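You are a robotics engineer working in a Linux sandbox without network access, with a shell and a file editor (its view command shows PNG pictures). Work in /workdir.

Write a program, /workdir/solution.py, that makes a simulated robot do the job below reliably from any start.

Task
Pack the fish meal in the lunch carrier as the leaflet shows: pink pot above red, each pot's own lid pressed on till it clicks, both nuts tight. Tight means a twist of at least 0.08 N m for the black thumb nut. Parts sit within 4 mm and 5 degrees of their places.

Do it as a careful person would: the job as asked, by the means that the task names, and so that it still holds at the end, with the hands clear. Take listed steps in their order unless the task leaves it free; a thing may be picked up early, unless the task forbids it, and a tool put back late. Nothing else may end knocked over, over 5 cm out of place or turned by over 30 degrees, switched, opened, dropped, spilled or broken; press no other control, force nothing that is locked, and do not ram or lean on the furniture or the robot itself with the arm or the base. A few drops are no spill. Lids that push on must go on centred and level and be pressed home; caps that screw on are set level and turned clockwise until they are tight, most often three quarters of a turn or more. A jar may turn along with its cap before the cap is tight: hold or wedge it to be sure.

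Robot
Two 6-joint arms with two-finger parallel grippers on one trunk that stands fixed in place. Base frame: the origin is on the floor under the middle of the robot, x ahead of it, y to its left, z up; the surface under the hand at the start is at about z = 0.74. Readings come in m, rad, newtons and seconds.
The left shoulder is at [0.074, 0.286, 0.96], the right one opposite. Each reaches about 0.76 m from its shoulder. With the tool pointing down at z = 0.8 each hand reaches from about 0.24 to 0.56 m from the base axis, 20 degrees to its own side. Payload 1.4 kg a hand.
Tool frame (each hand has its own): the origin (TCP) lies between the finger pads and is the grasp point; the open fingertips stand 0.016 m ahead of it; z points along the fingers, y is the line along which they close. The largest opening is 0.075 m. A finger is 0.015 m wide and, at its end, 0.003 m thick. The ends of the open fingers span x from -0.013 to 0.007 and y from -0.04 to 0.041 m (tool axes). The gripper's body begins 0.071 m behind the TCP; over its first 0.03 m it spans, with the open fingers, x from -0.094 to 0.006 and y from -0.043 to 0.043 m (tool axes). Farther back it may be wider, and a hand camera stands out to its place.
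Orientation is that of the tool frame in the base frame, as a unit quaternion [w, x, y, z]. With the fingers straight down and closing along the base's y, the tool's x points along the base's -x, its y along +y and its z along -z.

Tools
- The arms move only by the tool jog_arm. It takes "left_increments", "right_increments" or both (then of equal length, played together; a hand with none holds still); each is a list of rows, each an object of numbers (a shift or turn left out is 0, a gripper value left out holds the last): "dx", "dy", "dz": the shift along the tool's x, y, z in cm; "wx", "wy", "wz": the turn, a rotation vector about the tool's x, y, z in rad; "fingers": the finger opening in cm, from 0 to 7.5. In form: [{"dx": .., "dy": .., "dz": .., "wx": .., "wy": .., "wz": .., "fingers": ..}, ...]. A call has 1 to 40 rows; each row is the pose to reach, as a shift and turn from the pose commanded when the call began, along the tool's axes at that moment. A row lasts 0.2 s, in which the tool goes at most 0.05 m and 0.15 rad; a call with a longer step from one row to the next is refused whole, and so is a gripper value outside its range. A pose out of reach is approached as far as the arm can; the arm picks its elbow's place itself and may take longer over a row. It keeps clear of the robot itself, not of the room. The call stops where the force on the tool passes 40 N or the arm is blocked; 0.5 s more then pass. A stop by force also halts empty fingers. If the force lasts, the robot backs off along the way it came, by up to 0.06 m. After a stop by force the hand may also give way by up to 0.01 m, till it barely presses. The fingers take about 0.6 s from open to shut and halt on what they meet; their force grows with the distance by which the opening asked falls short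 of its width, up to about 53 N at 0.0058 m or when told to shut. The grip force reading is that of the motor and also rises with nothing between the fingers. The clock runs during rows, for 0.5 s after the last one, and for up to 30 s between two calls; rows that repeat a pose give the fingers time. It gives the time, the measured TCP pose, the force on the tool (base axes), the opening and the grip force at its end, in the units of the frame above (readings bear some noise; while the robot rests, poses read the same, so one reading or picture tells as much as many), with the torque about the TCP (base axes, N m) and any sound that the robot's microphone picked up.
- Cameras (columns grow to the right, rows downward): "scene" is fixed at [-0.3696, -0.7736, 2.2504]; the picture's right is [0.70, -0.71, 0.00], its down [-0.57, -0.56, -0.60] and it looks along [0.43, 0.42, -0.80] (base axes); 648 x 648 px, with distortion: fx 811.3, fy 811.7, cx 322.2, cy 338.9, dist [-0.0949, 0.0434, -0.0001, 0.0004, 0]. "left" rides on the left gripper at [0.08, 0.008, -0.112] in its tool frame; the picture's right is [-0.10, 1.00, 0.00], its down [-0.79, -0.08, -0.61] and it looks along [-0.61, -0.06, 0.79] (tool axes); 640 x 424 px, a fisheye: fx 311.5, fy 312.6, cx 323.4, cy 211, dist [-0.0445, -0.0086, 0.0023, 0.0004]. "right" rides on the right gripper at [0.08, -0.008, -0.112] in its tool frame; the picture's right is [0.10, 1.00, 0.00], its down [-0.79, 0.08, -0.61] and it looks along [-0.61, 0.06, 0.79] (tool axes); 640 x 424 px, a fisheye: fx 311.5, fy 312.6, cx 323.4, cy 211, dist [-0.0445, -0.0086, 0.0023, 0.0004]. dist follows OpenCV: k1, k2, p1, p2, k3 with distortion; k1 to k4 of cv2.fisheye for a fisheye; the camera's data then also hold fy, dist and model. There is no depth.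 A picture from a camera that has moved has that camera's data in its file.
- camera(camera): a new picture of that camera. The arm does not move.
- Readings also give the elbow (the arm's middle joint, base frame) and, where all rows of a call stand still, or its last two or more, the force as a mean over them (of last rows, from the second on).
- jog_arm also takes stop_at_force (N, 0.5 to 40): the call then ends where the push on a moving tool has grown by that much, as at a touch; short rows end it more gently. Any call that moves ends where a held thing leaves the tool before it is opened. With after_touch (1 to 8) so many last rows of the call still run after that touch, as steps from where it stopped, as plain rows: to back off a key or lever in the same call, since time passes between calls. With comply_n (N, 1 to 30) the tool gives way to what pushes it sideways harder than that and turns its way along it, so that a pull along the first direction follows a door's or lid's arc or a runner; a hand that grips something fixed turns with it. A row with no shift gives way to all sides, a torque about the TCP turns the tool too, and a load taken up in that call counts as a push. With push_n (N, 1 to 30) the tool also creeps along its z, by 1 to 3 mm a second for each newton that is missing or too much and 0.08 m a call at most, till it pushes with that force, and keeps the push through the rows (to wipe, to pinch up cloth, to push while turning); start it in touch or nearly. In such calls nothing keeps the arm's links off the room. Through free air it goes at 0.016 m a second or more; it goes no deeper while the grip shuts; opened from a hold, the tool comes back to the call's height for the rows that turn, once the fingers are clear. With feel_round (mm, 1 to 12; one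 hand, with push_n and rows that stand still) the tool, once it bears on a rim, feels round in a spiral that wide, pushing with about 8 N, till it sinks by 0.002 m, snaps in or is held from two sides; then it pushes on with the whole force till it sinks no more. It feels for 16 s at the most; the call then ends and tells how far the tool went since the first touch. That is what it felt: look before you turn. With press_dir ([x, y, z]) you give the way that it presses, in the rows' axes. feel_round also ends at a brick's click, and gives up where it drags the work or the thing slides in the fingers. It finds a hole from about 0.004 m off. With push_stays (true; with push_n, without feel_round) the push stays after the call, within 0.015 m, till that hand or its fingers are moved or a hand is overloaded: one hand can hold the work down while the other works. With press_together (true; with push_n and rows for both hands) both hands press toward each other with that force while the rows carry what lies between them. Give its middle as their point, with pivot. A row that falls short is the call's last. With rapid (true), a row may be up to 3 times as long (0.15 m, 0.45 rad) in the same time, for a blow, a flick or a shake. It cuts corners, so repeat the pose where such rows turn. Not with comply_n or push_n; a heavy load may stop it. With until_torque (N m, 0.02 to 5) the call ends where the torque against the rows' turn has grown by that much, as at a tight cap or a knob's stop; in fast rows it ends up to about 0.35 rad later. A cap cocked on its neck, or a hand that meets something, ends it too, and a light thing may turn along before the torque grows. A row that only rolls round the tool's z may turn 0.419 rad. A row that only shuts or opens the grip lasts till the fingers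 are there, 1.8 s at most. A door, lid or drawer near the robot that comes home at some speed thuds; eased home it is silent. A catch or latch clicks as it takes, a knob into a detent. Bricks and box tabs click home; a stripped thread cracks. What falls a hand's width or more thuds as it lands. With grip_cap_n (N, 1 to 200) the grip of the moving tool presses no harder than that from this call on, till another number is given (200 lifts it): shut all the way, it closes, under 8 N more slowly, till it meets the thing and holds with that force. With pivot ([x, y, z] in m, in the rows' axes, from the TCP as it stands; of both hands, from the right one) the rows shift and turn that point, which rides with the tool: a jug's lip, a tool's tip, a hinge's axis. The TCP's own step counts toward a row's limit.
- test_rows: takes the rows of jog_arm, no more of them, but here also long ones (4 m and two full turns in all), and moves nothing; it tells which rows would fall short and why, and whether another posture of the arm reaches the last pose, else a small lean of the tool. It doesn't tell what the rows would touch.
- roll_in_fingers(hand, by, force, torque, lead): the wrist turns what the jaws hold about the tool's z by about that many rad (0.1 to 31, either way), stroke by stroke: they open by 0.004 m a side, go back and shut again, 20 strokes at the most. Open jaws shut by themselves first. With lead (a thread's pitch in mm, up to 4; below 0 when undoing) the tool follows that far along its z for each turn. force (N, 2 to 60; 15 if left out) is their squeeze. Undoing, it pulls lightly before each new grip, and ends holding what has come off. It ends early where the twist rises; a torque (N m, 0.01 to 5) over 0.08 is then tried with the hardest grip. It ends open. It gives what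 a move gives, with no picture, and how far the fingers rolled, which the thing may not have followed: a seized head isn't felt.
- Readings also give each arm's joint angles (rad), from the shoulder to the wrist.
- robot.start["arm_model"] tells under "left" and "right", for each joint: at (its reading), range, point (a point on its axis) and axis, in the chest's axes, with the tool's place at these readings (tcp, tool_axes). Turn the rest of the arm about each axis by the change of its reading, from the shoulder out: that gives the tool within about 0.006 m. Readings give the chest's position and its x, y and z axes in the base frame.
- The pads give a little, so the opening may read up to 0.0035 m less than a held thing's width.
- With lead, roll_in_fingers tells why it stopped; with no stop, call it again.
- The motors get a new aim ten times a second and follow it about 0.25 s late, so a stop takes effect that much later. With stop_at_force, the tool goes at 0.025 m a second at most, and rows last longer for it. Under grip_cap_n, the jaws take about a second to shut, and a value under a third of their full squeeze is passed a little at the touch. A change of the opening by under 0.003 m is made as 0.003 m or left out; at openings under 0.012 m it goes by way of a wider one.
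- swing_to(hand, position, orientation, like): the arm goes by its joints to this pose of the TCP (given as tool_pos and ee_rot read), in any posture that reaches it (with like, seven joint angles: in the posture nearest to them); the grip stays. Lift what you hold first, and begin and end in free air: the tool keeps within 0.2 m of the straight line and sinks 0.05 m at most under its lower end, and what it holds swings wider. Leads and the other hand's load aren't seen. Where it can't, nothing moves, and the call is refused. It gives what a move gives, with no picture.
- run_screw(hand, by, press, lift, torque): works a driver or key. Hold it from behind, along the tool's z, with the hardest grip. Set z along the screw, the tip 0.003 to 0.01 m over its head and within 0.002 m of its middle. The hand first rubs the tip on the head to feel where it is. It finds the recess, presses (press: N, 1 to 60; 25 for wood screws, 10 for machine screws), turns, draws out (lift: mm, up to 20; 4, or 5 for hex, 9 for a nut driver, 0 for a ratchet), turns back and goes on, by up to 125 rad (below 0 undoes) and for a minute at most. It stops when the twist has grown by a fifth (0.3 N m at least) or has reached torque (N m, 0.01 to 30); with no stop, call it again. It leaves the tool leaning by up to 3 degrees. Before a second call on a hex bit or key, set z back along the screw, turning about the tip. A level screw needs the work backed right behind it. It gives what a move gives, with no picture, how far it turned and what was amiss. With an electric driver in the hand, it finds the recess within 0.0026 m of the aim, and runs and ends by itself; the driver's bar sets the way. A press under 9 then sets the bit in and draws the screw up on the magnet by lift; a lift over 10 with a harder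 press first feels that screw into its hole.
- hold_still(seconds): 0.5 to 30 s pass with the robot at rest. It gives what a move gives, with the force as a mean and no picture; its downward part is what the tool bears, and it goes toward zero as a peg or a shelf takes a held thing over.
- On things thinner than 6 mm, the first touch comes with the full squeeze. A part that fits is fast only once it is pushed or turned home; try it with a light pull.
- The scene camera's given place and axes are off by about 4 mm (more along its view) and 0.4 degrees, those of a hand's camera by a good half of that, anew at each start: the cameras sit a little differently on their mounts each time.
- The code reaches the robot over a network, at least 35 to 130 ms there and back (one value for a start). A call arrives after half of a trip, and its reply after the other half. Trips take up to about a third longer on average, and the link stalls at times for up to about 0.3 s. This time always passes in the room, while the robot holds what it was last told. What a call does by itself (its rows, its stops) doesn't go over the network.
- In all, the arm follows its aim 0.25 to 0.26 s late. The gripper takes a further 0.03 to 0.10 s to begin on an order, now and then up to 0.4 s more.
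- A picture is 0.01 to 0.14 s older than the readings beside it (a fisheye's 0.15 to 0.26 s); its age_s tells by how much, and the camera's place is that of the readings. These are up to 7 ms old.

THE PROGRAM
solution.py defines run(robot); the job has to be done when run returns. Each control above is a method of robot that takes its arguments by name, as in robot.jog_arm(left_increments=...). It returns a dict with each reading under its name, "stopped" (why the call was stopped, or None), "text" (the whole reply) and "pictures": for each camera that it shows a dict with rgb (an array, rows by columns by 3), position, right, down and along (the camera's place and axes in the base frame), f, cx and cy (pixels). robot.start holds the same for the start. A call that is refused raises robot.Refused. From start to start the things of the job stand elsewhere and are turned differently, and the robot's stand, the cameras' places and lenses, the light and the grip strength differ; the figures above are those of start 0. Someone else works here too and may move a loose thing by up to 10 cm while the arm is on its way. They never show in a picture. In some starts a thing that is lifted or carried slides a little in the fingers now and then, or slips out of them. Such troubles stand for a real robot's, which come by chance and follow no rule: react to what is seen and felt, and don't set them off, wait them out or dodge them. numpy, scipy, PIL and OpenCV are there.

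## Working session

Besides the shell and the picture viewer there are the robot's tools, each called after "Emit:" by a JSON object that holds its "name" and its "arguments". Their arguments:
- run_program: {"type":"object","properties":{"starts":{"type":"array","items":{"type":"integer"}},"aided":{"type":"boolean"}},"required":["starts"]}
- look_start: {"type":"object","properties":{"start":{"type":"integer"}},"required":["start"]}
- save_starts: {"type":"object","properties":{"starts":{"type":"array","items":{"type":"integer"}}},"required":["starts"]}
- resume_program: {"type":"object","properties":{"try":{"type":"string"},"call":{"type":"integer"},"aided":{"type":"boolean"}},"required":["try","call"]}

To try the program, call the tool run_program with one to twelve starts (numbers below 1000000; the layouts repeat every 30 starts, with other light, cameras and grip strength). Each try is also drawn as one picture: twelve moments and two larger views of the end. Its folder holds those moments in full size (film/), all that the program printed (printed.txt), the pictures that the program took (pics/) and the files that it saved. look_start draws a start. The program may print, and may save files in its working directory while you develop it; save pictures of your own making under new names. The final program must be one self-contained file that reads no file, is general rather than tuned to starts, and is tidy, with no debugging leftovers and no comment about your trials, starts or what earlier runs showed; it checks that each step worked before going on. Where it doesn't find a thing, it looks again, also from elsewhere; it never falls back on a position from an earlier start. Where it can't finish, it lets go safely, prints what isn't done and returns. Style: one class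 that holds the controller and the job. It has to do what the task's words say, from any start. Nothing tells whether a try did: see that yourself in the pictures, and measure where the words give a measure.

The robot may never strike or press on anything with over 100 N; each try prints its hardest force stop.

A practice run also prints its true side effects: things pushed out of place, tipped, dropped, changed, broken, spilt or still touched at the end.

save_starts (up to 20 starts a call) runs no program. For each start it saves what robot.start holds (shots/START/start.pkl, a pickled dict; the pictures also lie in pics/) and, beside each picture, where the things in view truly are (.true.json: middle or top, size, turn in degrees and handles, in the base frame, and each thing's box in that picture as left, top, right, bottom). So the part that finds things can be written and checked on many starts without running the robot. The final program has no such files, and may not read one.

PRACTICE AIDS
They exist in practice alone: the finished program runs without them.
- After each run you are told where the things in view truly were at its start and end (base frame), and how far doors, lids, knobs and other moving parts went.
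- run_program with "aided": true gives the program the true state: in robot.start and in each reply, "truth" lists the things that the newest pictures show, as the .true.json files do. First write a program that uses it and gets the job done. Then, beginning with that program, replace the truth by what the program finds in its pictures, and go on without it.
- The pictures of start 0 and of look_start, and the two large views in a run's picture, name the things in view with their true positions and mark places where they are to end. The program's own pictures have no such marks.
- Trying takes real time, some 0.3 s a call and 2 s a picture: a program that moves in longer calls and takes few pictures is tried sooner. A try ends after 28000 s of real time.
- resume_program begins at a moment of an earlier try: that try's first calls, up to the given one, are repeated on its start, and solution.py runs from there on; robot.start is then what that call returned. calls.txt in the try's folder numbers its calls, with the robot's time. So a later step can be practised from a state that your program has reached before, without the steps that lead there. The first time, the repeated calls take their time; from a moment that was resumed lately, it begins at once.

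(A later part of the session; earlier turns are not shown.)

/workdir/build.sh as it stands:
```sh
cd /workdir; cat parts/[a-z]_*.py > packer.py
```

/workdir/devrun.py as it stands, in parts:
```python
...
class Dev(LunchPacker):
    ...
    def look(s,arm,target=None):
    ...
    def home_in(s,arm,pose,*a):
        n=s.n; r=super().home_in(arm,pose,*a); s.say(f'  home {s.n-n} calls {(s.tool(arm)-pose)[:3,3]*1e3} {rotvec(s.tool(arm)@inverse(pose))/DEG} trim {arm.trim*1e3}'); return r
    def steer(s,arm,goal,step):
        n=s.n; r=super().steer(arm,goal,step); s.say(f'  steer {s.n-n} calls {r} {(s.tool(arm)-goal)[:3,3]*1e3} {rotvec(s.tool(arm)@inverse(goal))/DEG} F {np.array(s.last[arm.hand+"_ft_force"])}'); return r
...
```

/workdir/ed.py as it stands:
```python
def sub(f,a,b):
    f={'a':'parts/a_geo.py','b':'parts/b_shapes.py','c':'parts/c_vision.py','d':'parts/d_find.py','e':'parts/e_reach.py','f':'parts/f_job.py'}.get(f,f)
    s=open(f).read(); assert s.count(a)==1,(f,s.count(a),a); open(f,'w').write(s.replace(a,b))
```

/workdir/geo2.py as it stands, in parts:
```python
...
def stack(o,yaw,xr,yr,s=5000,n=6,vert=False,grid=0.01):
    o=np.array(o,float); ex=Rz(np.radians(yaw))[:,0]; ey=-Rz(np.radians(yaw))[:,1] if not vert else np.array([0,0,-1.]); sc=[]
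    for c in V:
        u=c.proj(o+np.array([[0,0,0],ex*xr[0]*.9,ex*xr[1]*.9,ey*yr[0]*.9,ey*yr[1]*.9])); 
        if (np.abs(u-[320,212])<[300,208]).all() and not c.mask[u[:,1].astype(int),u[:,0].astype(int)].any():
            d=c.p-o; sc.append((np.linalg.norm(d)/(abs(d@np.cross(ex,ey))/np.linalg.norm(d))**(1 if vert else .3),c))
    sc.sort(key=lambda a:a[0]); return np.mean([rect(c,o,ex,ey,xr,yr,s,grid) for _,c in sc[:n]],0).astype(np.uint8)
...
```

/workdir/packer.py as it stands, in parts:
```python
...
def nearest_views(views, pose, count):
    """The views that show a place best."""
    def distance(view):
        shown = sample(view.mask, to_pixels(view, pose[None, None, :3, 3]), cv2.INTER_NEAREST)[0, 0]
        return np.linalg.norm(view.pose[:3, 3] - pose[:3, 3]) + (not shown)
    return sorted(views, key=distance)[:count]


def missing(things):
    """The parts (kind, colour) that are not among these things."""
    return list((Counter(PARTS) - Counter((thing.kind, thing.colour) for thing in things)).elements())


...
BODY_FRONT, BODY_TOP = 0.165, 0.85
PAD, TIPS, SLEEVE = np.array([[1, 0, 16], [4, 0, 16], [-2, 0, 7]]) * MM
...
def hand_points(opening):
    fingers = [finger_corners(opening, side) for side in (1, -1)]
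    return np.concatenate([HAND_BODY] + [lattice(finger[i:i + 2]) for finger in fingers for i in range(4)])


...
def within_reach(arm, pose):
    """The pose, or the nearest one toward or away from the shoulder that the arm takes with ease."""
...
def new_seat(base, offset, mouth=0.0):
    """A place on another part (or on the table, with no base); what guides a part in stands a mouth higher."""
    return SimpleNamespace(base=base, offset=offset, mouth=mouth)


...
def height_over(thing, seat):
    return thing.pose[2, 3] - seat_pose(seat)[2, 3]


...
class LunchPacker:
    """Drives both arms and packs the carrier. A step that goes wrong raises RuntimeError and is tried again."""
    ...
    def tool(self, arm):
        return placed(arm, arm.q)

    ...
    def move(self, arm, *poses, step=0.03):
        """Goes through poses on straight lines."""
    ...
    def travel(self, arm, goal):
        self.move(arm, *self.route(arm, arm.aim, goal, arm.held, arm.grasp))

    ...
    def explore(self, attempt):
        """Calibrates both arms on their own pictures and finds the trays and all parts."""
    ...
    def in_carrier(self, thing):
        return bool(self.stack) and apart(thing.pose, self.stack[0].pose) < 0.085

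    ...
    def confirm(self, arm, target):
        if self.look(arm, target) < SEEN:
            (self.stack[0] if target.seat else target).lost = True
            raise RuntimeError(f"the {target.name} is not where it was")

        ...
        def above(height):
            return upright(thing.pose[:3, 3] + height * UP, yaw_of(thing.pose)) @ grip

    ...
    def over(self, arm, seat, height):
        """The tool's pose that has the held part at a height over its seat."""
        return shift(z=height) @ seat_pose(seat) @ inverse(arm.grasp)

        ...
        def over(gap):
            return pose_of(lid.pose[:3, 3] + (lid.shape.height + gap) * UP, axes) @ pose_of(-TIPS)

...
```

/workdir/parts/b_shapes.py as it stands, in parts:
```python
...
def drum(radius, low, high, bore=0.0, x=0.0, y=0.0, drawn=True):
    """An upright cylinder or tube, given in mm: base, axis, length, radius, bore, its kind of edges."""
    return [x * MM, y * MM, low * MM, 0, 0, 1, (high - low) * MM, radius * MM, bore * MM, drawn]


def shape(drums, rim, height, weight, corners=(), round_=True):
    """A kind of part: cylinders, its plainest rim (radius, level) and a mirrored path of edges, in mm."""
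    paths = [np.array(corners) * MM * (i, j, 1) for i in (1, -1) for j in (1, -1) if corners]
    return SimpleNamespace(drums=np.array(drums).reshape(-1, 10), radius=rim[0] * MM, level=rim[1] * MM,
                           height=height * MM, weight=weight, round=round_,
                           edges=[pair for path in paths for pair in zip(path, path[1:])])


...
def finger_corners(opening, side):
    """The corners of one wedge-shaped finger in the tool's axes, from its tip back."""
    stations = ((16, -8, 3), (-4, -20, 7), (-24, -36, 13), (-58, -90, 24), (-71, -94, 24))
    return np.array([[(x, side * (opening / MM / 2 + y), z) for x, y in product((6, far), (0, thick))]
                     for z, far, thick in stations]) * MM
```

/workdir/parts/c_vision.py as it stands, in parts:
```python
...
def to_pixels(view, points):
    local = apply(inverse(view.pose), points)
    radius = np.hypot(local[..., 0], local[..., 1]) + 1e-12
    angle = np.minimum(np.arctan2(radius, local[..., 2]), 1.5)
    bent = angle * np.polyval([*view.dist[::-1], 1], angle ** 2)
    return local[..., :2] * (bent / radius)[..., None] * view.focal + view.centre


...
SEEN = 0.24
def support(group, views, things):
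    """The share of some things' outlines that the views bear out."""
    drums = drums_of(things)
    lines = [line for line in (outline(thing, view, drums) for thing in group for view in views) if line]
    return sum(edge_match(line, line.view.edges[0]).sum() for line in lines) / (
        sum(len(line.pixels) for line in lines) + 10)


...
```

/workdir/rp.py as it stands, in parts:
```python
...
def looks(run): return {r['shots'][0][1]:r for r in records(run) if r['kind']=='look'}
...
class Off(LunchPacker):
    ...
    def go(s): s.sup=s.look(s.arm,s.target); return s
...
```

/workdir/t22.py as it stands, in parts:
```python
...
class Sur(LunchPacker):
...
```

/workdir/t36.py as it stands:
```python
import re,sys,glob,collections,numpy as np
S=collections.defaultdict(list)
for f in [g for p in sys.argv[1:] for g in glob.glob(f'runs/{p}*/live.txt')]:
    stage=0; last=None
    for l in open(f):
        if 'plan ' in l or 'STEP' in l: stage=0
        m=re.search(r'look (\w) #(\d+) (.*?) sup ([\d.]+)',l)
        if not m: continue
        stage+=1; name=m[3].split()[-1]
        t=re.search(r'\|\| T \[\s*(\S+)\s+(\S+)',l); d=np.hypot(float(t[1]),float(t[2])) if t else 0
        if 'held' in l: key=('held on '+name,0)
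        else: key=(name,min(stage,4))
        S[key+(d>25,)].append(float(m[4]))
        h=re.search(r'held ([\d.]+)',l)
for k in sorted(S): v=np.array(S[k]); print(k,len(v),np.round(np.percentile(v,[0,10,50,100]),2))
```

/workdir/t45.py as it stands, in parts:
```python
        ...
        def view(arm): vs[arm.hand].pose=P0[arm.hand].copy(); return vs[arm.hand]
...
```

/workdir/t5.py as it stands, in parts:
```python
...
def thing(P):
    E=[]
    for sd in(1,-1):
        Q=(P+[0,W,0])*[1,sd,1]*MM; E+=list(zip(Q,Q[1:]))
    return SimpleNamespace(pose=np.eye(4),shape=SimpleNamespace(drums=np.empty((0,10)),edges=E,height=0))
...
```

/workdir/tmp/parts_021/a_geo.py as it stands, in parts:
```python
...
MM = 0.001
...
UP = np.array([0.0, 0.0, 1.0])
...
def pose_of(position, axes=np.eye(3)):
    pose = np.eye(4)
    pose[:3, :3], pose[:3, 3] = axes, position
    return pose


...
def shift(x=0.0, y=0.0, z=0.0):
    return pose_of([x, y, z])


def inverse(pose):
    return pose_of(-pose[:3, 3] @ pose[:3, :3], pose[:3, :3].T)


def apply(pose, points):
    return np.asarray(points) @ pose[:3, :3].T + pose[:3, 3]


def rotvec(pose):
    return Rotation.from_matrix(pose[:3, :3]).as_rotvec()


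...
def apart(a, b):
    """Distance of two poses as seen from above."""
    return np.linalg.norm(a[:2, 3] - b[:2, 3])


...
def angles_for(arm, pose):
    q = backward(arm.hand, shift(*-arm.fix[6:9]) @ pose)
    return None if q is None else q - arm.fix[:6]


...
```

View /workdir/tmp/v.png

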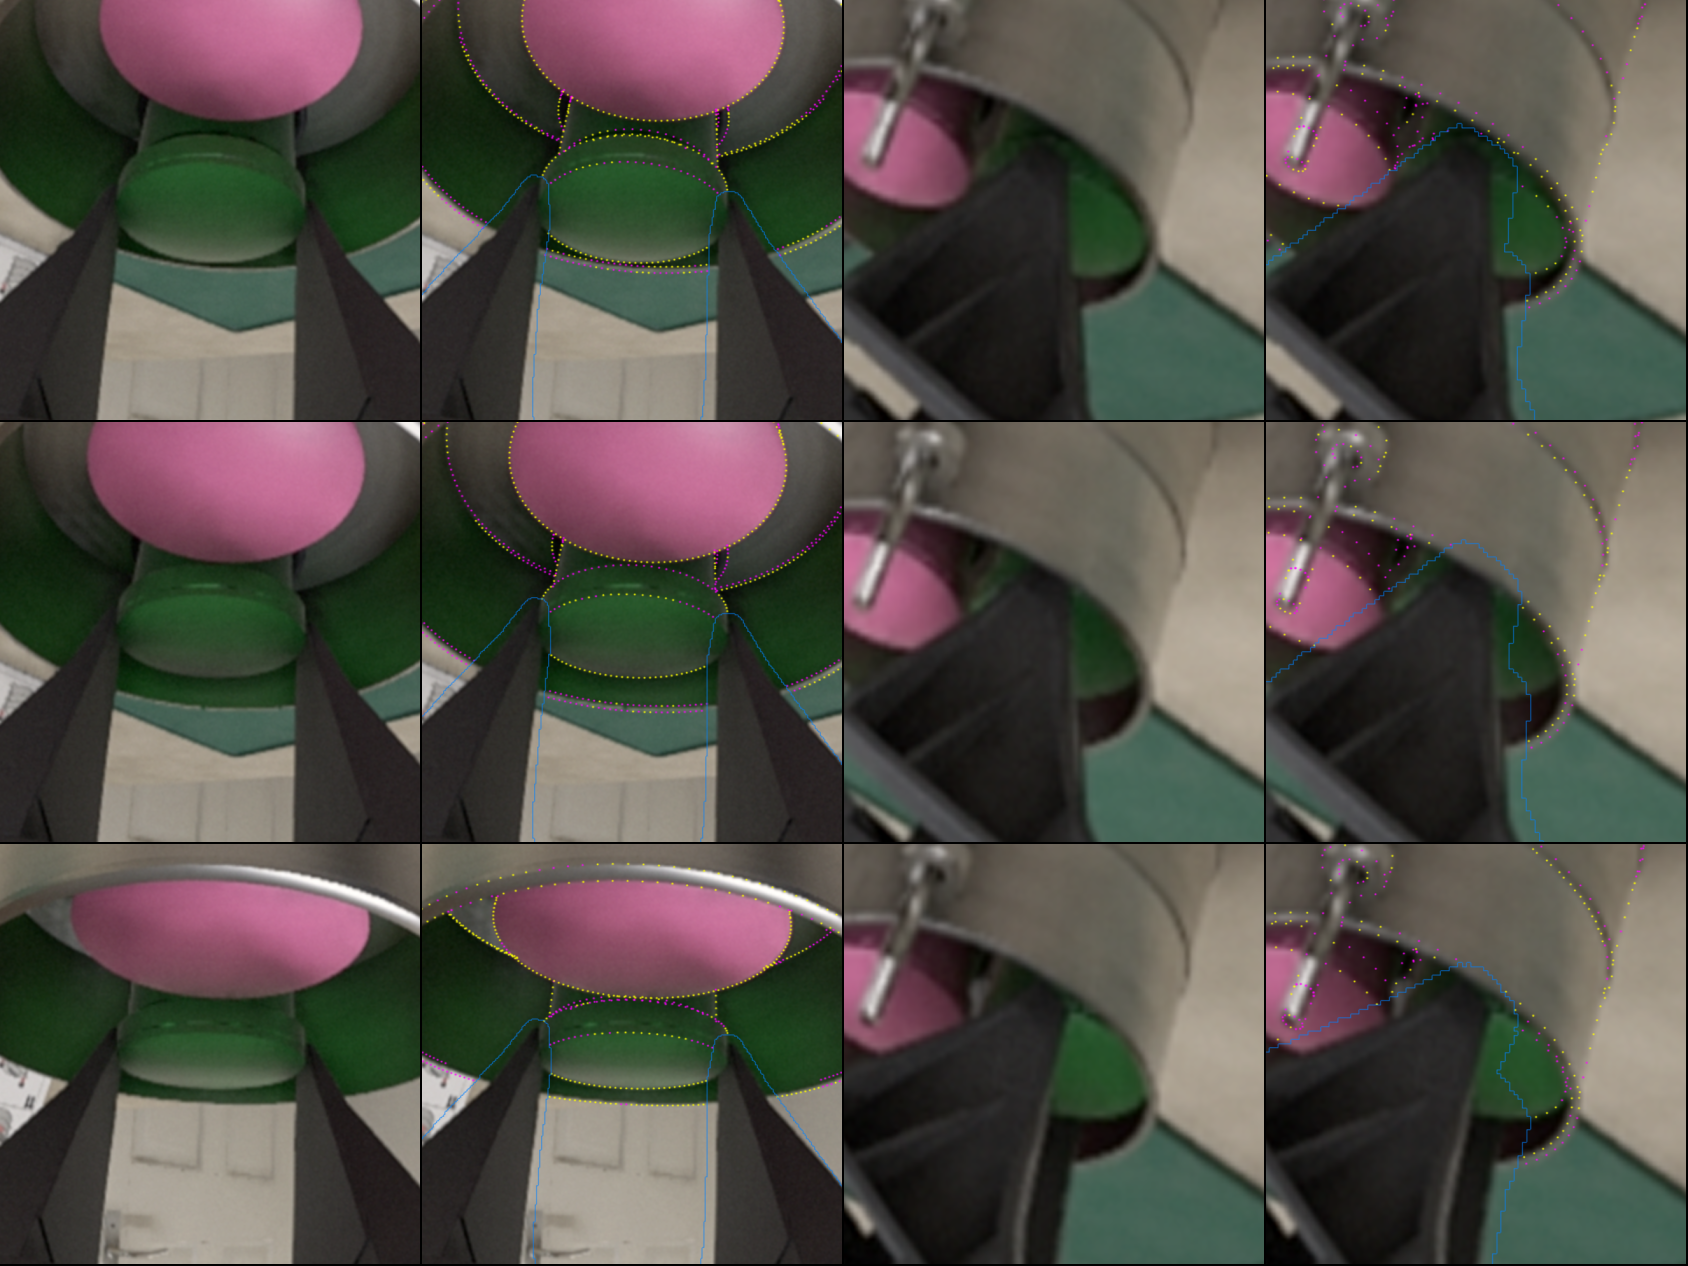

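```bash
cd /workdir; for k in lid pot; do echo $k; python3 t40.py $k 022 | sed -E 's/\| tool.*//' | awk '{printf "%s %s n%s p%s: %s/%s ac %s z %s\n",$1,$2,$4,$6,$9,$11,$13,$15}' | paste - - ; done
```

```text
lid
start10 #105 n10 p9: -0.1/-0.3 ac -0.3 z 0.0	start10 #142 n6 p27: 0.5/0.6 ac 0.0 z 0.7
start10 #210 n5 p8: -0.1/-0.4 ac -0.4 z 0.5	start10 #228 n7 p21: 0.1/0.1 ac -0.2 z 1.1
start11 #113 n7 p9: 0.4/0.1 ac 0.2 z -0.1	start11 #135 n5 p27: -0.2/0.4 ac -0.2 z 0.3
start11 #207 n5 p9: -0.1/-0.1 ac 0.2 z 0.4	start11 #225 n5 p27: 0.1/0.1 ac -0.2 z 1.5
start13 #99 n6 p9: 0.9/0.4 ac -0.8 z -0.2	start13 #119 n5 p26: -0.0/-0.0 ac -0.3 z 0.6
start13 #211 n6 p9: 0.7/0.4 ac -1.1 z 0.5	start13 #231 n5 p26: -0.3/0.5 ac -0.2 z 1.0
start32 #126 n5 p9: 1.4/1.1 ac 0.2 z -0.1	start39 #101 n10 p9: -0.5/-0.3 ac -1.7 z 0.1
start39 #129 n5 p26: 0.0/0.1 ac -0.1 z 1.0	start39 #201 n6 p20: 0.1/-0.1 ac -0.5 z 0.8
start39 #221 n6 p20: -0.3/-0.2 ac -0.4 z 1.4	start4 #107 n5 p9: 0.4/0.5 ac -0.7 z -0.2
start4 #125 n5 p31: -0.3/0.2 ac -0.2 z 0.9	start4 #197 n6 p9: -0.4/-0.5 ac 0.3 z 0.1
start4 #217 n5 p26: -0.9/-0.4 ac -0.6 z 1.0	start5 #93 n5 p9: 0.4/0.5 ac -0.3 z 0.2
start5 #111 n6 p26: -1.0/0.3 ac -0.1 z 1.0	start5 #198 n6 p9: 0.1/-0.6 ac -0.1 z 0.7
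start5 #218 n6 p26: -0.4/-0.3 ac -0.5 z 0.9	start6 #103 n5 p15: 1.2/0.6 ac -1.1 z 0.1
start6 #121 n5 p25: -0.2/-0.1 ac -0.4 z 0.8	start6 #202 n7 p8: -0.0/-0.1 ac -0.2 z 0.8
start6 #224 n23 p26: -0.4/-1.1 ac -0.8 z 1.0	start6 #276 n6 p20: -0.5/-1.0 ac -0.4 z 0.7
start7 #114 n5 p15: 1.1/1.1 ac -0.3 z 0.6	start7 #132 n5 p26: -0.7/-0.7 ac -0.1 z 0.8
start7 #216 n5 p8: -0.1/0.1 ac 0.5 z 0.3	start7 #234 n6 p26: 0.8/0.6 ac 0.1 z 0.8
start8 #103 n6 p9: 0.2/0.1 ac -0.9 z -0.2	start8 #123 n5 p25: -0.3/-0.3 ac -0.5 z 0.3
start8 #205 n6 p8: -0.5/-0.6 ac -0.2 z 0.5	start8 #225 n5 p20: -0.7/-0.9 ac -0.1 z 0.6
pot
start10 #67 n5 p32: 0.5/0.1 ac -0.2 z 0.1	start10 #89 n5 p4: 0.4/-0.0 ac -0.6 z -0.2
start10 #178 n5 p33: 0.3/0.3 ac -0.7 z 0.3	start10 #194 n5 p8: 0.6/0.1 ac -0.7 z -0.2
start11 #65 n5 p38: 1.0/0.6 ac 0.0 z -0.1	start11 #93 n7 p2: 1.0/0.6 ac -0.1 z -0.3
start11 #175 n5 p32: -0.2/-0.2 ac -0.3 z -45.7	start11 #191 n5 p8: 0.7/0.7 ac -0.5 z -46.1
start13 #65 n5 p32: 0.4/1.0 ac -0.7 z 0.3	start13 #81 n6 p-3: 0.6/0.8 ac 0.1 z -0.2
start13 #157 n5 p33: -0.5/-0.1 ac -0.5 z -46.1	start13 #189 n5 p2: 0.1/-0.1 ac 0.1 z -46.1
start32 #88 n8 p52: 2.8/0.4 ac 1.3 z 0.9	start32 #110 n5 p-3: 0.2/0.0 ac 0.5 z -0.3
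start39 #67 n5 p32: 0.2/-0.1 ac -0.5 z 0.3	start39 #83 n6 p2: 0.2/0.2 ac -0.3 z -0.6
start39 #167 n6 p33: -0.6/-0.8 ac -0.6 z 0.5	start39 #185 n5 p8: 0.5/0.0 ac -0.8 z 0.0
start4 #69 n5 p32: 0.7/0.5 ac -0.0 z 0.3	start4 #91 n5 p2: 0.8/0.6 ac -0.2 z -0.3
start4 #159 n5 p32: 0.2/0.2 ac 0.0 z -0.2	start4 #181 n5 p3: 0.1/0.1 ac -0.5 z -0.6
start5 #61 n5 p33: 0.6/0.2 ac -0.6 z -0.2	start5 #77 n5 p4: -0.5/-0.4 ac 0.1 z -0.1
start5 #156 n8 p33: -0.2/-0.2 ac 0.3 z -45.8	start5 #178 n7 p3: 0.7/-0.1 ac 0.4 z -0.8
start6 #65 n5 p33: 0.3/0.1 ac 0.2 z 0.1	start6 #87 n5 p2: -0.1/-0.0 ac 0.5 z -0.5
start6 #166 n5 p38: 0.4/-0.1 ac -0.2 z -0.4	start6 #182 n7 p10: -0.2/-0.1 ac -0.1 z -0.3
start7 #71 n5 p52: 0.9/-0.2 ac 0.2 z 0.3	start7 #96 n6 p9: 0.8/-0.1 ac 0.3 z -0.2
start7 #172 n8 p33: 0.2/-0.2 ac -0.4 z -0.0	start7 #194 n8 p8: 0.8/0.2 ac 0.3 z -0.3
start8 #65 n5 p32: -0.4/-1.0 ac -0.1 z 0.3	start8 #87 n5 p2: -0.1/-0.6 ac -0.3 z -0.7
start8 #161 n8 p32: 0.6/0.3 ac -0.0 z 0.6	start8 #189 n5 p8: 0.8/0.8 ac -0.7 z -0.9
```

```bash
cd /workdir; cp -r parts tmp/parts_022; cat ed.py; python3 - <<'E'
from ed import sub
sub('b','''shape([drum(12.8, 6, 14.6), drum(3.1, 14.5, 15), drum(8, 0, 6, drawn=False)], (12.6, 14), 15, 0.1)''',
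'''shape([drum(12.5, 5.4, 15), drum(3.1, 14.5, 15), drum(6.5, 0, 5.4)], (12.6, 14), 15, 0.1)''')
sub('c','''        for lump in lumps:
            hull = cv2.convexHull(to_pixels(view, apply(tool, lump)).astype(np.int32))
            cv2.fillConvexPoly(mask, hull, 0)
            cv2.polylines(mask, [hull], True, 0, 7)
''','''        for lump in lumps:
            if apply(inverse(view.pose) @ tool, lump)[:, 2].mean() > 0:
                hull = cv2.convexHull(to_pixels(view, apply(tool, lump)).astype(np.int32))
                cv2.fillConvexPoly(mask, hull, 0)
                cv2.polylines(mask, [hull], True, 0, 7)
''')
sub('e','BODY_FRONT, BODY_TOP = 0.165, 0.85','BODY_FRONT, BODY_TOP = 0.165, 0.86')
sub('e','''def hand_points(opening):
    fingers = [finger_corners(opening, side) for side in (1, -1)]
''','''def hand_points(*openings):
    fingers = [finger_corners(opening, side) for opening in openings for side in (1, -1)]
''')
sub('e','''    return (max(3.5 - 10 * ease, 0) ** 2 + max(3 - room / 0.004, 0) ** 2 + 0.3 * angles_for(arm, pose)[5] ** 2
            + 3 * (apply(pose, arm.mount[:3, 3])[0] < BODY_FRONT))
''','''    sight = apply(pose, np.array([PAD, arm.mount[:3, 3]]))
    shade = BODY_FRONT + 0.018 - np.interp(BODY_TOP, sight[:, 2], sight[:, 0])
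    return (max(3.5 - 10 * ease, 0) ** 2 + max(3 - room / 0.004, 0) ** 2 + max(shade / 0.007, 0) ** 2
            + 0.3 * angles_for(arm, pose)[5] ** 2)
''')
sub('e','''def between(a, b, step):''','''def alike(a, b):
    return apart(a, b) < 0.025 and np.linalg.norm(rotvec(a @ inverse(b))) < 0.35


def between(a, b, step):''')
sub('f','hand_points(how.opening), hand_points(how.parting)','hand_points(how.opening, how.width), hand_points(how.parting)')
sub('f','''            takes = [(cost + 2 * sum(np.linalg.norm(rotvec(here @ spin @ grip @ inverse(pose))) < 0.35
                                     for pose in thing.tried), spin) for cost, spin in takes if cost < np.inf]
''','''            takes = [(cost + 2.5 * sum(alike(here @ spin @ grip, pose) for pose in thing.tried), spin)
                     for cost, spin in takes if cost < np.inf]
''')
sub('f','''        self.confirm(arm, thing)
        thing.tried.append(above(0))
''','''        self.confirm(arm, thing)
''')
sub('f','''        arm.trim = np.zeros(6)
        self.travel(arm, within_reach(arm, above(depth + 0.04)))
''','''        arm.trim = np.zeros(6)
        thing.tried.append(above(0))
        self.travel(arm, within_reach(arm, above(depth + 0.04)))
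''')
sub('f','''        thing.moved, thing.tried = True, []
''','''        thing.moved = True
''')
sub('f','''        for remaining in range(6, -1, -1):
            self.move(arm, pose, step=0.015)
            error = self.tool(arm)[:3, 3] - pose[:3, 3]
            twist = np.linalg.norm(rotvec(self.tool(arm) @ inverse(pose)))
            if not remaining or max(np.linalg.norm(error * (1, 1, 0.5)), twist / 12) < tolerance:
''','''        for allowance in (1, 1, 1, 1.2, 1.5, 2, 3, np.inf):
            self.move(arm, pose, step=0.015)
            error = self.tool(arm)[:3, 3] - pose[:3, 3]
            twist = np.linalg.norm(rotvec(self.tool(arm) @ inverse(pose)))
            if max(np.linalg.norm(error * (1, 1, 0.5)), twist / 12) < allowance * tolerance:
''')
sub('f','''        """Lines the held part up over its seat by sight, lowers it and sees that it went in."""''',
'''        """Lines the held part up over its seat by sight, lowers it and sees that it went in. Further tries aim
        nearer and farther, as the camera is least sure of distance."""''')
sub('f','''        for _ in range(4):
            for gap in (0.012, 0.007, 0.004, 0.004, 0.004, 0.004):
                if side_miss(thing, seat) > 1.5 * MM:
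                    self.home_in(arm, self.over(arm, seat, max(height_over(thing, seat), entry + gap)), MM)
                self.steer(arm, self.over(arm, seat, entry + gap), 0.01)
                self.home_in(arm, self.over(arm, seat, entry + gap), max(0.8 * MM, gap / 8))
                self.confirm(arm, seat.base)
                if gap < 0.005 and side_miss(thing, seat) < 0.9 * MM:
                    break
            down = shift(z=-height_over(thing, seat) - 0.009) @ self.over(arm, seat, height_over(thing, seat))
''','''        for farther in np.array([0, 0, -1.7, 1.7, -3.2, 3.2]) * MM:
            mark = shifted_seat(seat, farther * np.cross(arm.aim[:3, 1], UP))
            for gap in (0.012, 0.007, 0.004, 0.004, 0.004, 0.004):
                if side_miss(thing, mark) > 1.5 * MM:
                    self.home_in(arm, self.over(arm, mark, max(height_over(thing, mark), entry + gap)), MM)
                self.steer(arm, self.over(arm, mark, entry + gap), 0.01)
                self.home_in(arm, self.over(arm, mark, entry + gap), max(0.8 * MM, gap / 8))
                self.confirm(arm, seat.base)
                if gap < 0.005 and side_miss(thing, mark) < 0.9 * MM:
                    break
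            down = self.over(arm, mark, -0.009)
''')
sub('e','''def side_miss(thing, seat):''','''def shifted_seat(seat, vector):
    return new_seat(seat.base, pose_of(vector @ seat.base.pose[:3, :3]) @ seat.offset, seat.mouth)


def side_miss(thing, seat):''')
E
sh build.sh; sed -n 1,110p parts/a_geo.py
```

```text
def sub(f,a,b):
    f={'a':'parts/a_geo.py','b':'parts/b_shapes.py','c':'parts/c_vision.py','d':'parts/d_find.py','e':'parts/e_reach.py','f':'parts/f_job.py'}.get(f,f)
    s=open(f).read(); assert s.count(a)==1,(f,s.count(a),a); open(f,'w').write(s.replace(a,b))
"""Packs a lunch carrier with two arms, guided by the hand cameras.

Poses are 4 x 4 matrices in the base frame. A twist is (shift, turn) about the base origin.
"""
from collections import Counter
from itertools import combinations, product
from types import SimpleNamespace

import cv2
import numpy as np
from scipy.spatial.transform import Rotation

MM = 0.001
DEG = np.pi / 180
UP = np.array([0.0, 0.0, 1.0])
SIDE = {"left": 1, "right": -1}


# ---------------------------------------------------------------- poses

def skew(v):
    return np.array([[0, -v[2], v[1]], [v[2], 0, -v[0]], [-v[1], v[0], 0]])


def screw(twist):
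    """The motion that a twist makes in unit time."""
    angle = np.linalg.norm(twist[3:]) + 1e-7
    k = skew(twist[3:]) / angle
    sine, versine = np.sin(angle), 2 * np.sin(angle / 2) ** 2
    drift = np.eye(3) + versine / angle * k + (1 - sine / angle) * k @ k
    return pose_of(drift @ twist[:3], np.eye(3) + sine * k + versine * k @ k)


def pose_of(position, axes=np.eye(3)):
    pose = np.eye(4)
    pose[:3, :3], pose[:3, 3] = axes, position
    return pose


def turn(axis, angle):
    """A turn about the x (0), y (1) or z (2) axis."""
    pose, i, j = np.eye(4), (axis + 1) % 3, (axis + 2) % 3
    pose[i, i] = pose[j, j] = np.cos(angle)
    pose[j, i] = np.sin(angle)
    pose[i, j] = -pose[j, i]
    return pose


def shift(x=0.0, y=0.0, z=0.0):
    return pose_of([x, y, z])


def inverse(pose):
    return pose_of(-pose[:3, 3] @ pose[:3, :3], pose[:3, :3].T)


def apply(pose, points):
    return np.asarray(points) @ pose[:3, :3].T + pose[:3, 3]


def rotvec(pose):
    return Rotation.from_matrix(pose[:3, :3]).as_rotvec()


def yaw_of(pose):
    return np.arctan2(pose[1, 0], pose[0, 0])


def tilt_of(pose):
    return np.arccos(np.clip(pose[2, 2], -1, 1))


def upright(position, yaw=0.0):
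    return pose_of(position) @ turn(2, yaw)


def wrap(angle, period=2 * np.pi):
    return (angle + period / 2) % period - period / 2


def apart(a, b):
    """Distance of two poses as seen from above."""
    return np.linalg.norm(a[:2, 3] - b[:2, 3])


def about(point):
    """The twists of three shifts and three turns about a point, as columns."""
    return np.block([[np.eye(3), skew(point)], [np.zeros((3, 3)), np.eye(3)]])


def pointing(heading, pitch, lean=0.0):
    """The tool pointing down, tipped toward a heading and leaning to one side."""
    return turn(2, heading) @ turn(0, lean) @ turn(1, np.pi - pitch)


# ---------------------------------------------------------------- the arms

JOINT_LOW = np.array([-2.583, -1.536, 0.3, -1.536, 0.035, -2.059])
JOINT_HIGH = np.array([3.019, 2.059, 3.054, 1.536, 3.107, 2.059])
JOINT_STIFFNESS = np.array([80.0, 80.0, 80.0, 15.0, 10.0, 10.0])
JOINT_ERROR = np.array([0.5, 0.4, 0.5, 3.0, 2.5, 3.0]) * DEG
JOINT_PLAY = np.array([0.1, 0.1, 0.12, 0.17, 0.14, 0.12]) * DEG
UPPER_ARM, FOREARM, WRIST = 0.264, (0.245, 0.06), 0.074


def shoulder(hand):
    return np.array([0.06, 0.3 * SIDE[hand], 0.96])


def forward(hand, q):
```

```bash
cd /workdir; cat > t46.py <<'E'
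"""support after a wrong prior"""
from rp import *
import collections
rng=np.random.default_rng(1); R=collections.defaultdict(list)
for run in ('022_start6','022_start10'):
    seen=collections.Counter()
    for k in looks(run):
        o=Off(run,k,True)
        if not o.target: continue
        key=('stack%d'%(len(o.stack)//5) if o.target.seat else o.target.kind); seen[key]+=1
        if seen[key] not in ((1,6,11) if o.target.seat else (1,2)) or (not o.target.seat and o.in_carrier(o.target)): continue
        for d in (.008,.016,.04):
            o=Off(run,k,True); P=o.target.pose.copy(); a=rng.uniform(0,7); t=o.stack[0] if o.target.seat else o.target
            t.pose=shift(d*np.cos(a),d*np.sin(a))@t.pose; o.go()
            R[key].append('%.2f/%d'%(o.sup,np.linalg.norm((o.target.pose-P)[:3,3])*1e3))
for k,v in R.items(): print(k,' | '.join(' '.join(v[i::3]) for i in range(3)))
E
time python3 t46.py; python3 t36.py 022 | cut -c1-150
```

```text
('cover', 1, np.False_) 10 [0.65 0.67 0.7  0.73]
('cover', 2, np.False_) 10 [0.63 0.65 0.67 0.71]
('cover', 3, np.False_) 10 [0.61 0.61 0.64 0.7 ]
('cover', 4, np.False_) 9 [0.51 0.51 0.56 0.61]
('frame', 1, np.False_) 10 [0.3  0.38 0.41 0.47]
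('frame', 2, np.False_) 10 [0.33 0.38 0.42 0.47]
('frame', 3, np.False_) 10 [0.37 0.39 0.44 0.48]
('frame', 4, np.False_) 10 [0.3  0.34 0.46 0.52]
('handle', 1, np.False_) 9 [0.4  0.4  0.43 0.48]
('handle', 1, np.True_) 6 [0.06 0.06 0.06 0.07]
('handle', 2, np.False_) 9 [0.42 0.43 0.44 0.47]
('handle', 3, np.False_) 9 [0.43 0.43 0.44 0.47]
('handle', 4, np.False_) 8 [0.3  0.3  0.31 0.33]
('held on -', 0, False) 198 [0.17 0.38 0.48 0.71]
('held on frame', 0, np.False_) 459 [0.27 0.3  0.35 0.56]
('held on pot', 0, np.False_) 237 [0.32 0.35 0.38 0.43]
('held on tier', 0, np.False_) 262 [0.3  0.33 0.36 0.47]
('lid', 1, np.False_) 81 [0.   0.37 0.44 0.74]
('lid', 1, np.True_) 1 [0. 0. 0. 0.]
('lid', 2, np.False_) 39 [0.5  0.56 0.67 0.73]
('lid', 3, np.False_) 39 [0.45 0.53 0.64 0.71]
('lid', 4, np.False_) 39 [0.44 0.48 0.52 0.67]
('nut', 1, np.False_) 42 [0.01 0.02 0.35 0.56]
('nut', 1, np.True_) 5 [0.04 0.06 0.08 0.09]
('nut', 2, np.False_) 35 [0.26 0.3  0.35 0.54]
('nut', 3, np.False_) 35 [0.17 0.27 0.32 0.51]
('nut', 4, np.False_) 151 [0.22 0.3  0.33 0.54]
('pot', 1, np.False_) 49 [0.37 0.39 0.5  0.68]
('pot', 1, np.True_) 2 [0.04 0.04 0.05 0.06]
('pot', 2, np.False_) 49 [0.34 0.39 0.5  0.66]
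('pot', 3, np.False_) 48 [0.33 0.38 0.48 0.63]
('pot', 4, np.False_) 48 [0.33 0.37 0.44 0.53]
('tier', 1, np.False_) 29 [0.37 0.4  0.45 0.49]
('tier', 1, np.True_) 2 [0.06 0.06 0.06 0.07]
('tier', 2, np.False_) 29 [0.36 0.36 0.42 0.47]
('tier', 3, np.False_) 29 [0.34 0.38 0.4  0.46]
('tier', 4, np.False_) 29 [0.36 0.38 0.39 0.46]Traceback (most recent call last):
  File "/workdir/t46.py", line 14, in <module>
    t.pose=shift(d*np.cos(a),d*np.sin(a))@t.pose; o.go()
                                                  ~~~~^^
  File "/workdir/rp.py", line 20, in go
    def go(s): s.sup=s.look(s.arm,s.target); return s
                     ~~~~~~^^^^^^^^^^^^^^^^
  File "/workdir/packer.py", line 1247, in look
    locate(views, group, target, held, self.tool(arm), scenery)
    ~~~~~~^^^^^^^^^^^^^^^^^^^^^^^^^^^^^^^^^^^^^^^^^^^^^^^^^^^^^
  File "/workdir/packer.py", line 789, in locate
    fit = new_fit(views, group + [held] * bool(held), blocks, scenery)
  File "/workdir/packer.py", line 423, in new_fit
    fit = SimpleNamespace(views=views, things=things, scenery=list(scenery), values=np.zeros(ends[-1]),
                                                                                             ~~~~^^^^
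IndexError: index -1 is out of bounds for axis 0 with size 0

real	0m29.129s
user	0m47.675s
sys	0m0.555s
```

```bash
cd /workdir; python3 - <<'E'
from ed import sub
sub('f','''        return bool(self.stack) and apart(thing.pose, self.stack[0].pose) < 0.085
''','''        return bool(self.stack) and (bool(thing.seat) or apart(thing.pose, self.stack[0].pose) < 0.085)
''')
E
sh build.sh; time python3 t46.py
```

```text
frame 0.45/0 0.47/0 0.45/0 0.47/0 | 0.46/0 0.47/0 0.46/0 0.48/1 | 0.04/41 0.28/24 0.19/33 0.21/33
rice tier 0.37/0 0.36/0 0.39/0 0.36/0 | 0.37/0 0.09/19 0.39/0 0.36/0 | 0.07/36 0.05/38 0.10/40 0.13/40
stack0 0.47/2 0.46/1 0.33/0 0.53/0 0.34/0 0.36/0 | 0.47/3 0.46/1 0.33/1 0.48/5 0.27/6 0.35/1 | 0.17/34 0.04/39 0.08/42 0.03/34 0.10/37 0.11/39
cup tier 0.46/0 0.44/0 0.48/0 0.46/0 | 0.47/0 0.44/0 0.48/0 0.46/0 | 0.08/33 0.06/40 0.08/31 0.04/37
pot 0.64/0 0.58/0 0.56/0 0.60/0 | 0.20/10 0.39/5 0.32/1 0.05/17 | 0.10/41 0.06/39 0.04/39 0.05/36
lid 0.67/0 0.68/0 0.69/0 0.71/0 | 0.66/0 0.68/0 0.69/0 0.70/0 | 0.02/40 0.01/38 0.02/42 0.00/39
stack1 0.37/0 0.42/0 0.37/0 0.38/0 0.39/0 0.41/0 | 0.37/0 0.41/0 0.37/0 0.38/0 0.39/0 0.41/0 | 0.06/39 0.06/38 0.08/52 0.10/21 0.11/42 0.10/38
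stack2 0.32/0 0.37/0 0.37/0 0.35/0 0.39/0 0.38/0 | 0.32/0 0.37/0 0.38/0 0.35/0 0.38/0 0.38/0 | 0.09/22 0.07/50 0.08/33 0.10/48 0.08/30 0.07/35
cover 0.71/0 0.67/0 0.73/0 0.69/0 | 0.71/0 0.65/0 0.72/0 0.67/0 | 0.08/40 0.04/38 0.04/38 0.07/48
handle 0.47/0 0.46/0 0.46/0 0.47/0 | 0.34/7 0.36/9 0.29/22 0.32/22 | 0.18/36 0.09/41 0.07/36 0.28/36
nut 0.38/0 0.34/1 0.36/0 0.37/0 | 0.38/2 0.11/9 0.05/13 0.35/1 | 0.12/44 0.05/43 0.10/33 0.07/39
stack3 0.30/0 0.30/0 0.32/0 0.33/0 0.33/0 0.33/0 | 0.30/0 0.30/0 0.32/0 0.33/0 0.32/0 0.33/0 | 0.10/23 0.08/41 0.08/38 0.09/34 0.09/57 0.09/31
real	1m10.950s
user	1m54.211s
sys	0m0.951s
```

```bash
cd /workdir; python3 - <<'E'
from rp import *
for run,ks in (('022_start5',(266,267,268,269,270,271,282,283)),('022_start10',(285,286)),('022_start7',(342,)),('021_start3',(287,298))):
    print(run,[(k,round(looks(run)[k]['support'],2),round(Off(run,k).go().sup,2)) for k in ks])
o=Off('022_start32',140).go(); print(o.sup)
E
```

```text
022_start5 [(266, np.float64(0.3), np.float64(0.25)), (267, np.float64(0.26), np.float64(0.23)), (268, np.float64(0.17), np.float64(0.18)), (269, np.float64(0.17), np.float64(0.25)), (270, np.float64(0.18), np.float64(0.22)), (271, np.float64(0.22), np.float64(0.23)), (282, np.float64(0.27), np.float64(0.26)), (283, np.float64(0.27), np.float64(0.27))]
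022_start10 [(285, np.float64(0.23), np.float64(0.24)), (286, np.float64(0.25), np.float64(0.28))]
022_start7 [(342, np.float64(0.23), np.float64(0.22))]
021_start3 [(287, np.float64(0.24), np.float64(0.23)), (298, np.float64(0.23), np.float64(0.21))]
0.6995519784403996
```

```bash
cd /workdir; python3 - <<'E'
from ed import sub
sub('c','SEEN = 0.24\n','# The support that a thing needs to count as found, and as still being where it is expected.\nSEEN, FAINT = 0.24, 0.16\n')
sub('f','if self.look(arm, target) < SEEN:','if self.look(arm, target) < FAINT:')
sub('f','if self.look(arm, thing) < SEEN:','if self.look(arm, thing) < FAINT:')
sub('f','or self.look(arm) < SEEN:','or self.look(arm) < FAINT:')
E
sh build.sh; head -c 900 t22.py; echo ....; head -c 700 t27.py; echo ....; head -c 700 t28.py; echo; grep -n "SEEN" parts/*.py
```

```text
"""replays explore() on logged survey pictures"""
from rp import *
import packer as P,sys,t6,vis
def shots_of(run):
    if run.startswith('018'):
        s=int(run.split('start')[1]); out=[]
        for h,p,q,r in t6.load(s): out.append((h,(p,q,[(forward(g,q)[0] if g==h else t6.quat(r[g+'_tool_pos'],r[g+'_ee_rot']),.0752) for g in SIDE])))
        return out
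    S=[r['shot'] for r in records(run) if r['kind']=='shot'][:16]
    return [(h,({**pic,'rgb':cv2.imread(files(run)[n-1])[...,::-1].copy()},q,hands)) for h,n,pic,q,hands,T in S]
class Sur(LunchPacker):
    def __init__(s,run):
        s.S=shots_of(run); s.arms={h:SimpleNamespace(hand=h,fix=np.zeros(15),mount=camera_mount(h),width=.0752,sent=np.ones(6)) for h in SIDE}; s.things=[]; s.stack=[]; s.V=[]
    def take_over(s,a): pass
    def use(s,h): return s.arms[h]
    def survey(s,arm,v): return [x for h,x in s.S if h==arm.hand]
    d....
from t23 import *
run=sys.argv[1]; V,T=cached(run); TT=truths(run,T)
u=[u for u in TT if u.name==sys.argv[2]][0]; known_=[t for t in T if apart(t.pose,u.pose)>.02]
C=candidates(u.kind,V,WORKTOP,TRAY); th=[new_thing(u.kind,c) for c in C]; th=[t for t in th if all(room_between(t,o)>-.012 for o in known_)]
print([(i,round(apart(t.pose,u.pose)*1e3)) for i,t in enumerate(th) if apart(t.pose,u.pose)<.02])
t=min(th,key=lambda t:apart(t.pose,u.pose)); near=nearest_views(V,t.pose,5); refine([t],near,known_,spread(2,2.5,.3,1.5))
print(t.pose[:3,3],u.pose[:3,3],colour_of(t,near,known_),support(t,near,known_+[t]),[round(room_between(t,o)*1e3) for o in known_])
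show(row([crop(v,[t]+known_,t.pose[:3,3],.0....
from t23 import *
import collections
def hsv(thing,views,things):
    ring = np.exp(1j * np.arange(12) * np.pi / 6) * 0.6 * min(thing.shape.radius,.025)
    points = apply(thing.pose, np.c_[ring.real, ring.imag, np.full(12, thing.shape.level)])
    colours, drums = [np.empty((0, 3))], drums_of(things)
    for view in views:
        pixels = to_pixels(view, points)[None]
        seen = sample(view.mask, pixels, cv2.INTER_NEAREST)[0] > 0
        colours.append(sample(view.smooth, pixels)[0, seen & ~hidden(points, view.pose[:3, 3], drums)])
    m=np.median(np.concatenate(colours),axis=0); return m,cv2.cvtColor(np.float32([[m / 255]]), cv2.COLOR_RGB2HSV)[0, 0]
S=collections.defaultdict(list)
for
parts/c_vision.py:218:SEEN, FAINT = 0.24, 0.16
parts/d_find.py:169:            if score > SEEN and clear and (thing.kind, thing.colour) in wanted:
parts/f_job.py:274:                thing.lost = support([thing], near, self.things) < SEEN
parts/f_job.py:295:        frame.lost = score < SEEN
```

```bash
cd /workdir; tail -n +15 t22.py; cat > t47.py <<'E'
"""explore() on logged surveys: found count, nut supports"""
from t22 import Sur
from rp import *
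import sys,vis
for run in sys.argv[1:]:
    s=Sur(run); V=[]; old=s.view
    s.view=lambda a,shot=None:(V.append(LunchPacker.view(s,a,shot)),V[-1])[1]
    T=s.explore(0); S=[(support([t],nearest_views(V,t.pose,5),T),t.name) for t in T]
    print(run,len(T),missing(T),'nuts',[round(float(x),2) for x,n in S if 'nut' in n],'min other %.2f %s'%min(x for x in S if 'nut' not in x[1]),flush=True)
E
export OMP_NUM_THREADS=1; (python3 t47.py 022_start4 022_start5 022_start6 022_start7 022_start8 021_start0 021_start1 021_start2 > tmp/a.txt 2>&1 &  python3 t47.py 022_start10 022_start11 022_start13 022_start32 022_start39 021_start3 021_start9 021_start12 > tmp/b.txt 2>&1; wait); cat tmp/a.txt tmp/b.txt
```

```text
    def use(s,h): return s.arms[h]
    def survey(s,arm,v): return [x for h,x in s.S if h==arm.hand]
    def view(s,arm,shot): s.V.append(super().view(arm,shot)); return s.V[-1]
RUNS=['018_start%d'%i for i in (1,2,5,6,7,11,14,15,18)]+['019_start%d'%i for i in (0,3,9,12)]
if __name__=='__main__':
    sup0=P.support
    for run in sys.argv[1:] or RUNS:
        st=int(run.split('start')[1]); log=[]
        def sup(t,v,th):
            r=sup0(t,v,th); log.append((round(float(r),2),t)); return r
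        P.support=sup; t0=time.time(); o=Sur(run); T=o.explore(0); P.support=sup0
        took=sorted((sc,t.name) for sc,t in log if t in T); rej=sorted(((sc,t.name) for sc,t in log if (t.kind,t.colour) in PARTS and all(room_between(t,u)>-.005 for u in T)),reverse=True)
        print(run,'%.0fs'%(time.time()-t0),'low',took[:3],'rejected',rej[:2]); t6.compare(T,st,True)
        if len(T)<16: print('   missing',[(u.name,np.round(u.pose[:3,3],3)) for u in map(from_truth,filter(known,vis.truth(st))) if min(apart(u.pose,t.pose) for t in T)>.025])
        sys.stdout.flush()
022_start4 16 [] nuts [0.49, 0.42] min other 0.37 frame
022_start5 16 [] nuts [0.4, 0.34] min other 0.39 rice tier
022_start6 16 [] nuts [0.5, 0.42] min other 0.37 rice tier
022_start7 16 [] nuts [0.33, 0.3] min other 0.33 rice tier
022_start8 16 [] nuts [0.47, 0.34] min other 0.35 rice tier
021_start0 16 [] nuts [0.53, 0.47] min other 0.36 rice tier
021_start1 16 [] nuts [0.53, 0.37] min other 0.37 frame
021_start2 16 [] nuts [0.52, 0.33] min other 0.37 frame
022_start10 16 [] nuts [0.49, 0.43] min other 0.37 rice tier
022_start11 16 [] nuts [0.38, 0.36] min other 0.38 rice tier
022_start13 15 [('pot', 'pink')] nuts [0.49, 0.39] min other 0.38 green pot
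022_start32 16 [] nuts [0.57, 0.35] min other 0.37 rice tier
022_start39 16 [] nuts [0.38, 0.44] min other 0.34 frame
021_start3 16 [] nuts [0.49, 0.42] min other 0.34 frame
021_start9 16 [] nuts [0.39, 0.44] min other 0.33 frame
021_start12 16 [] nuts [0.43, 0.35] min other 0.26 rice tier
```

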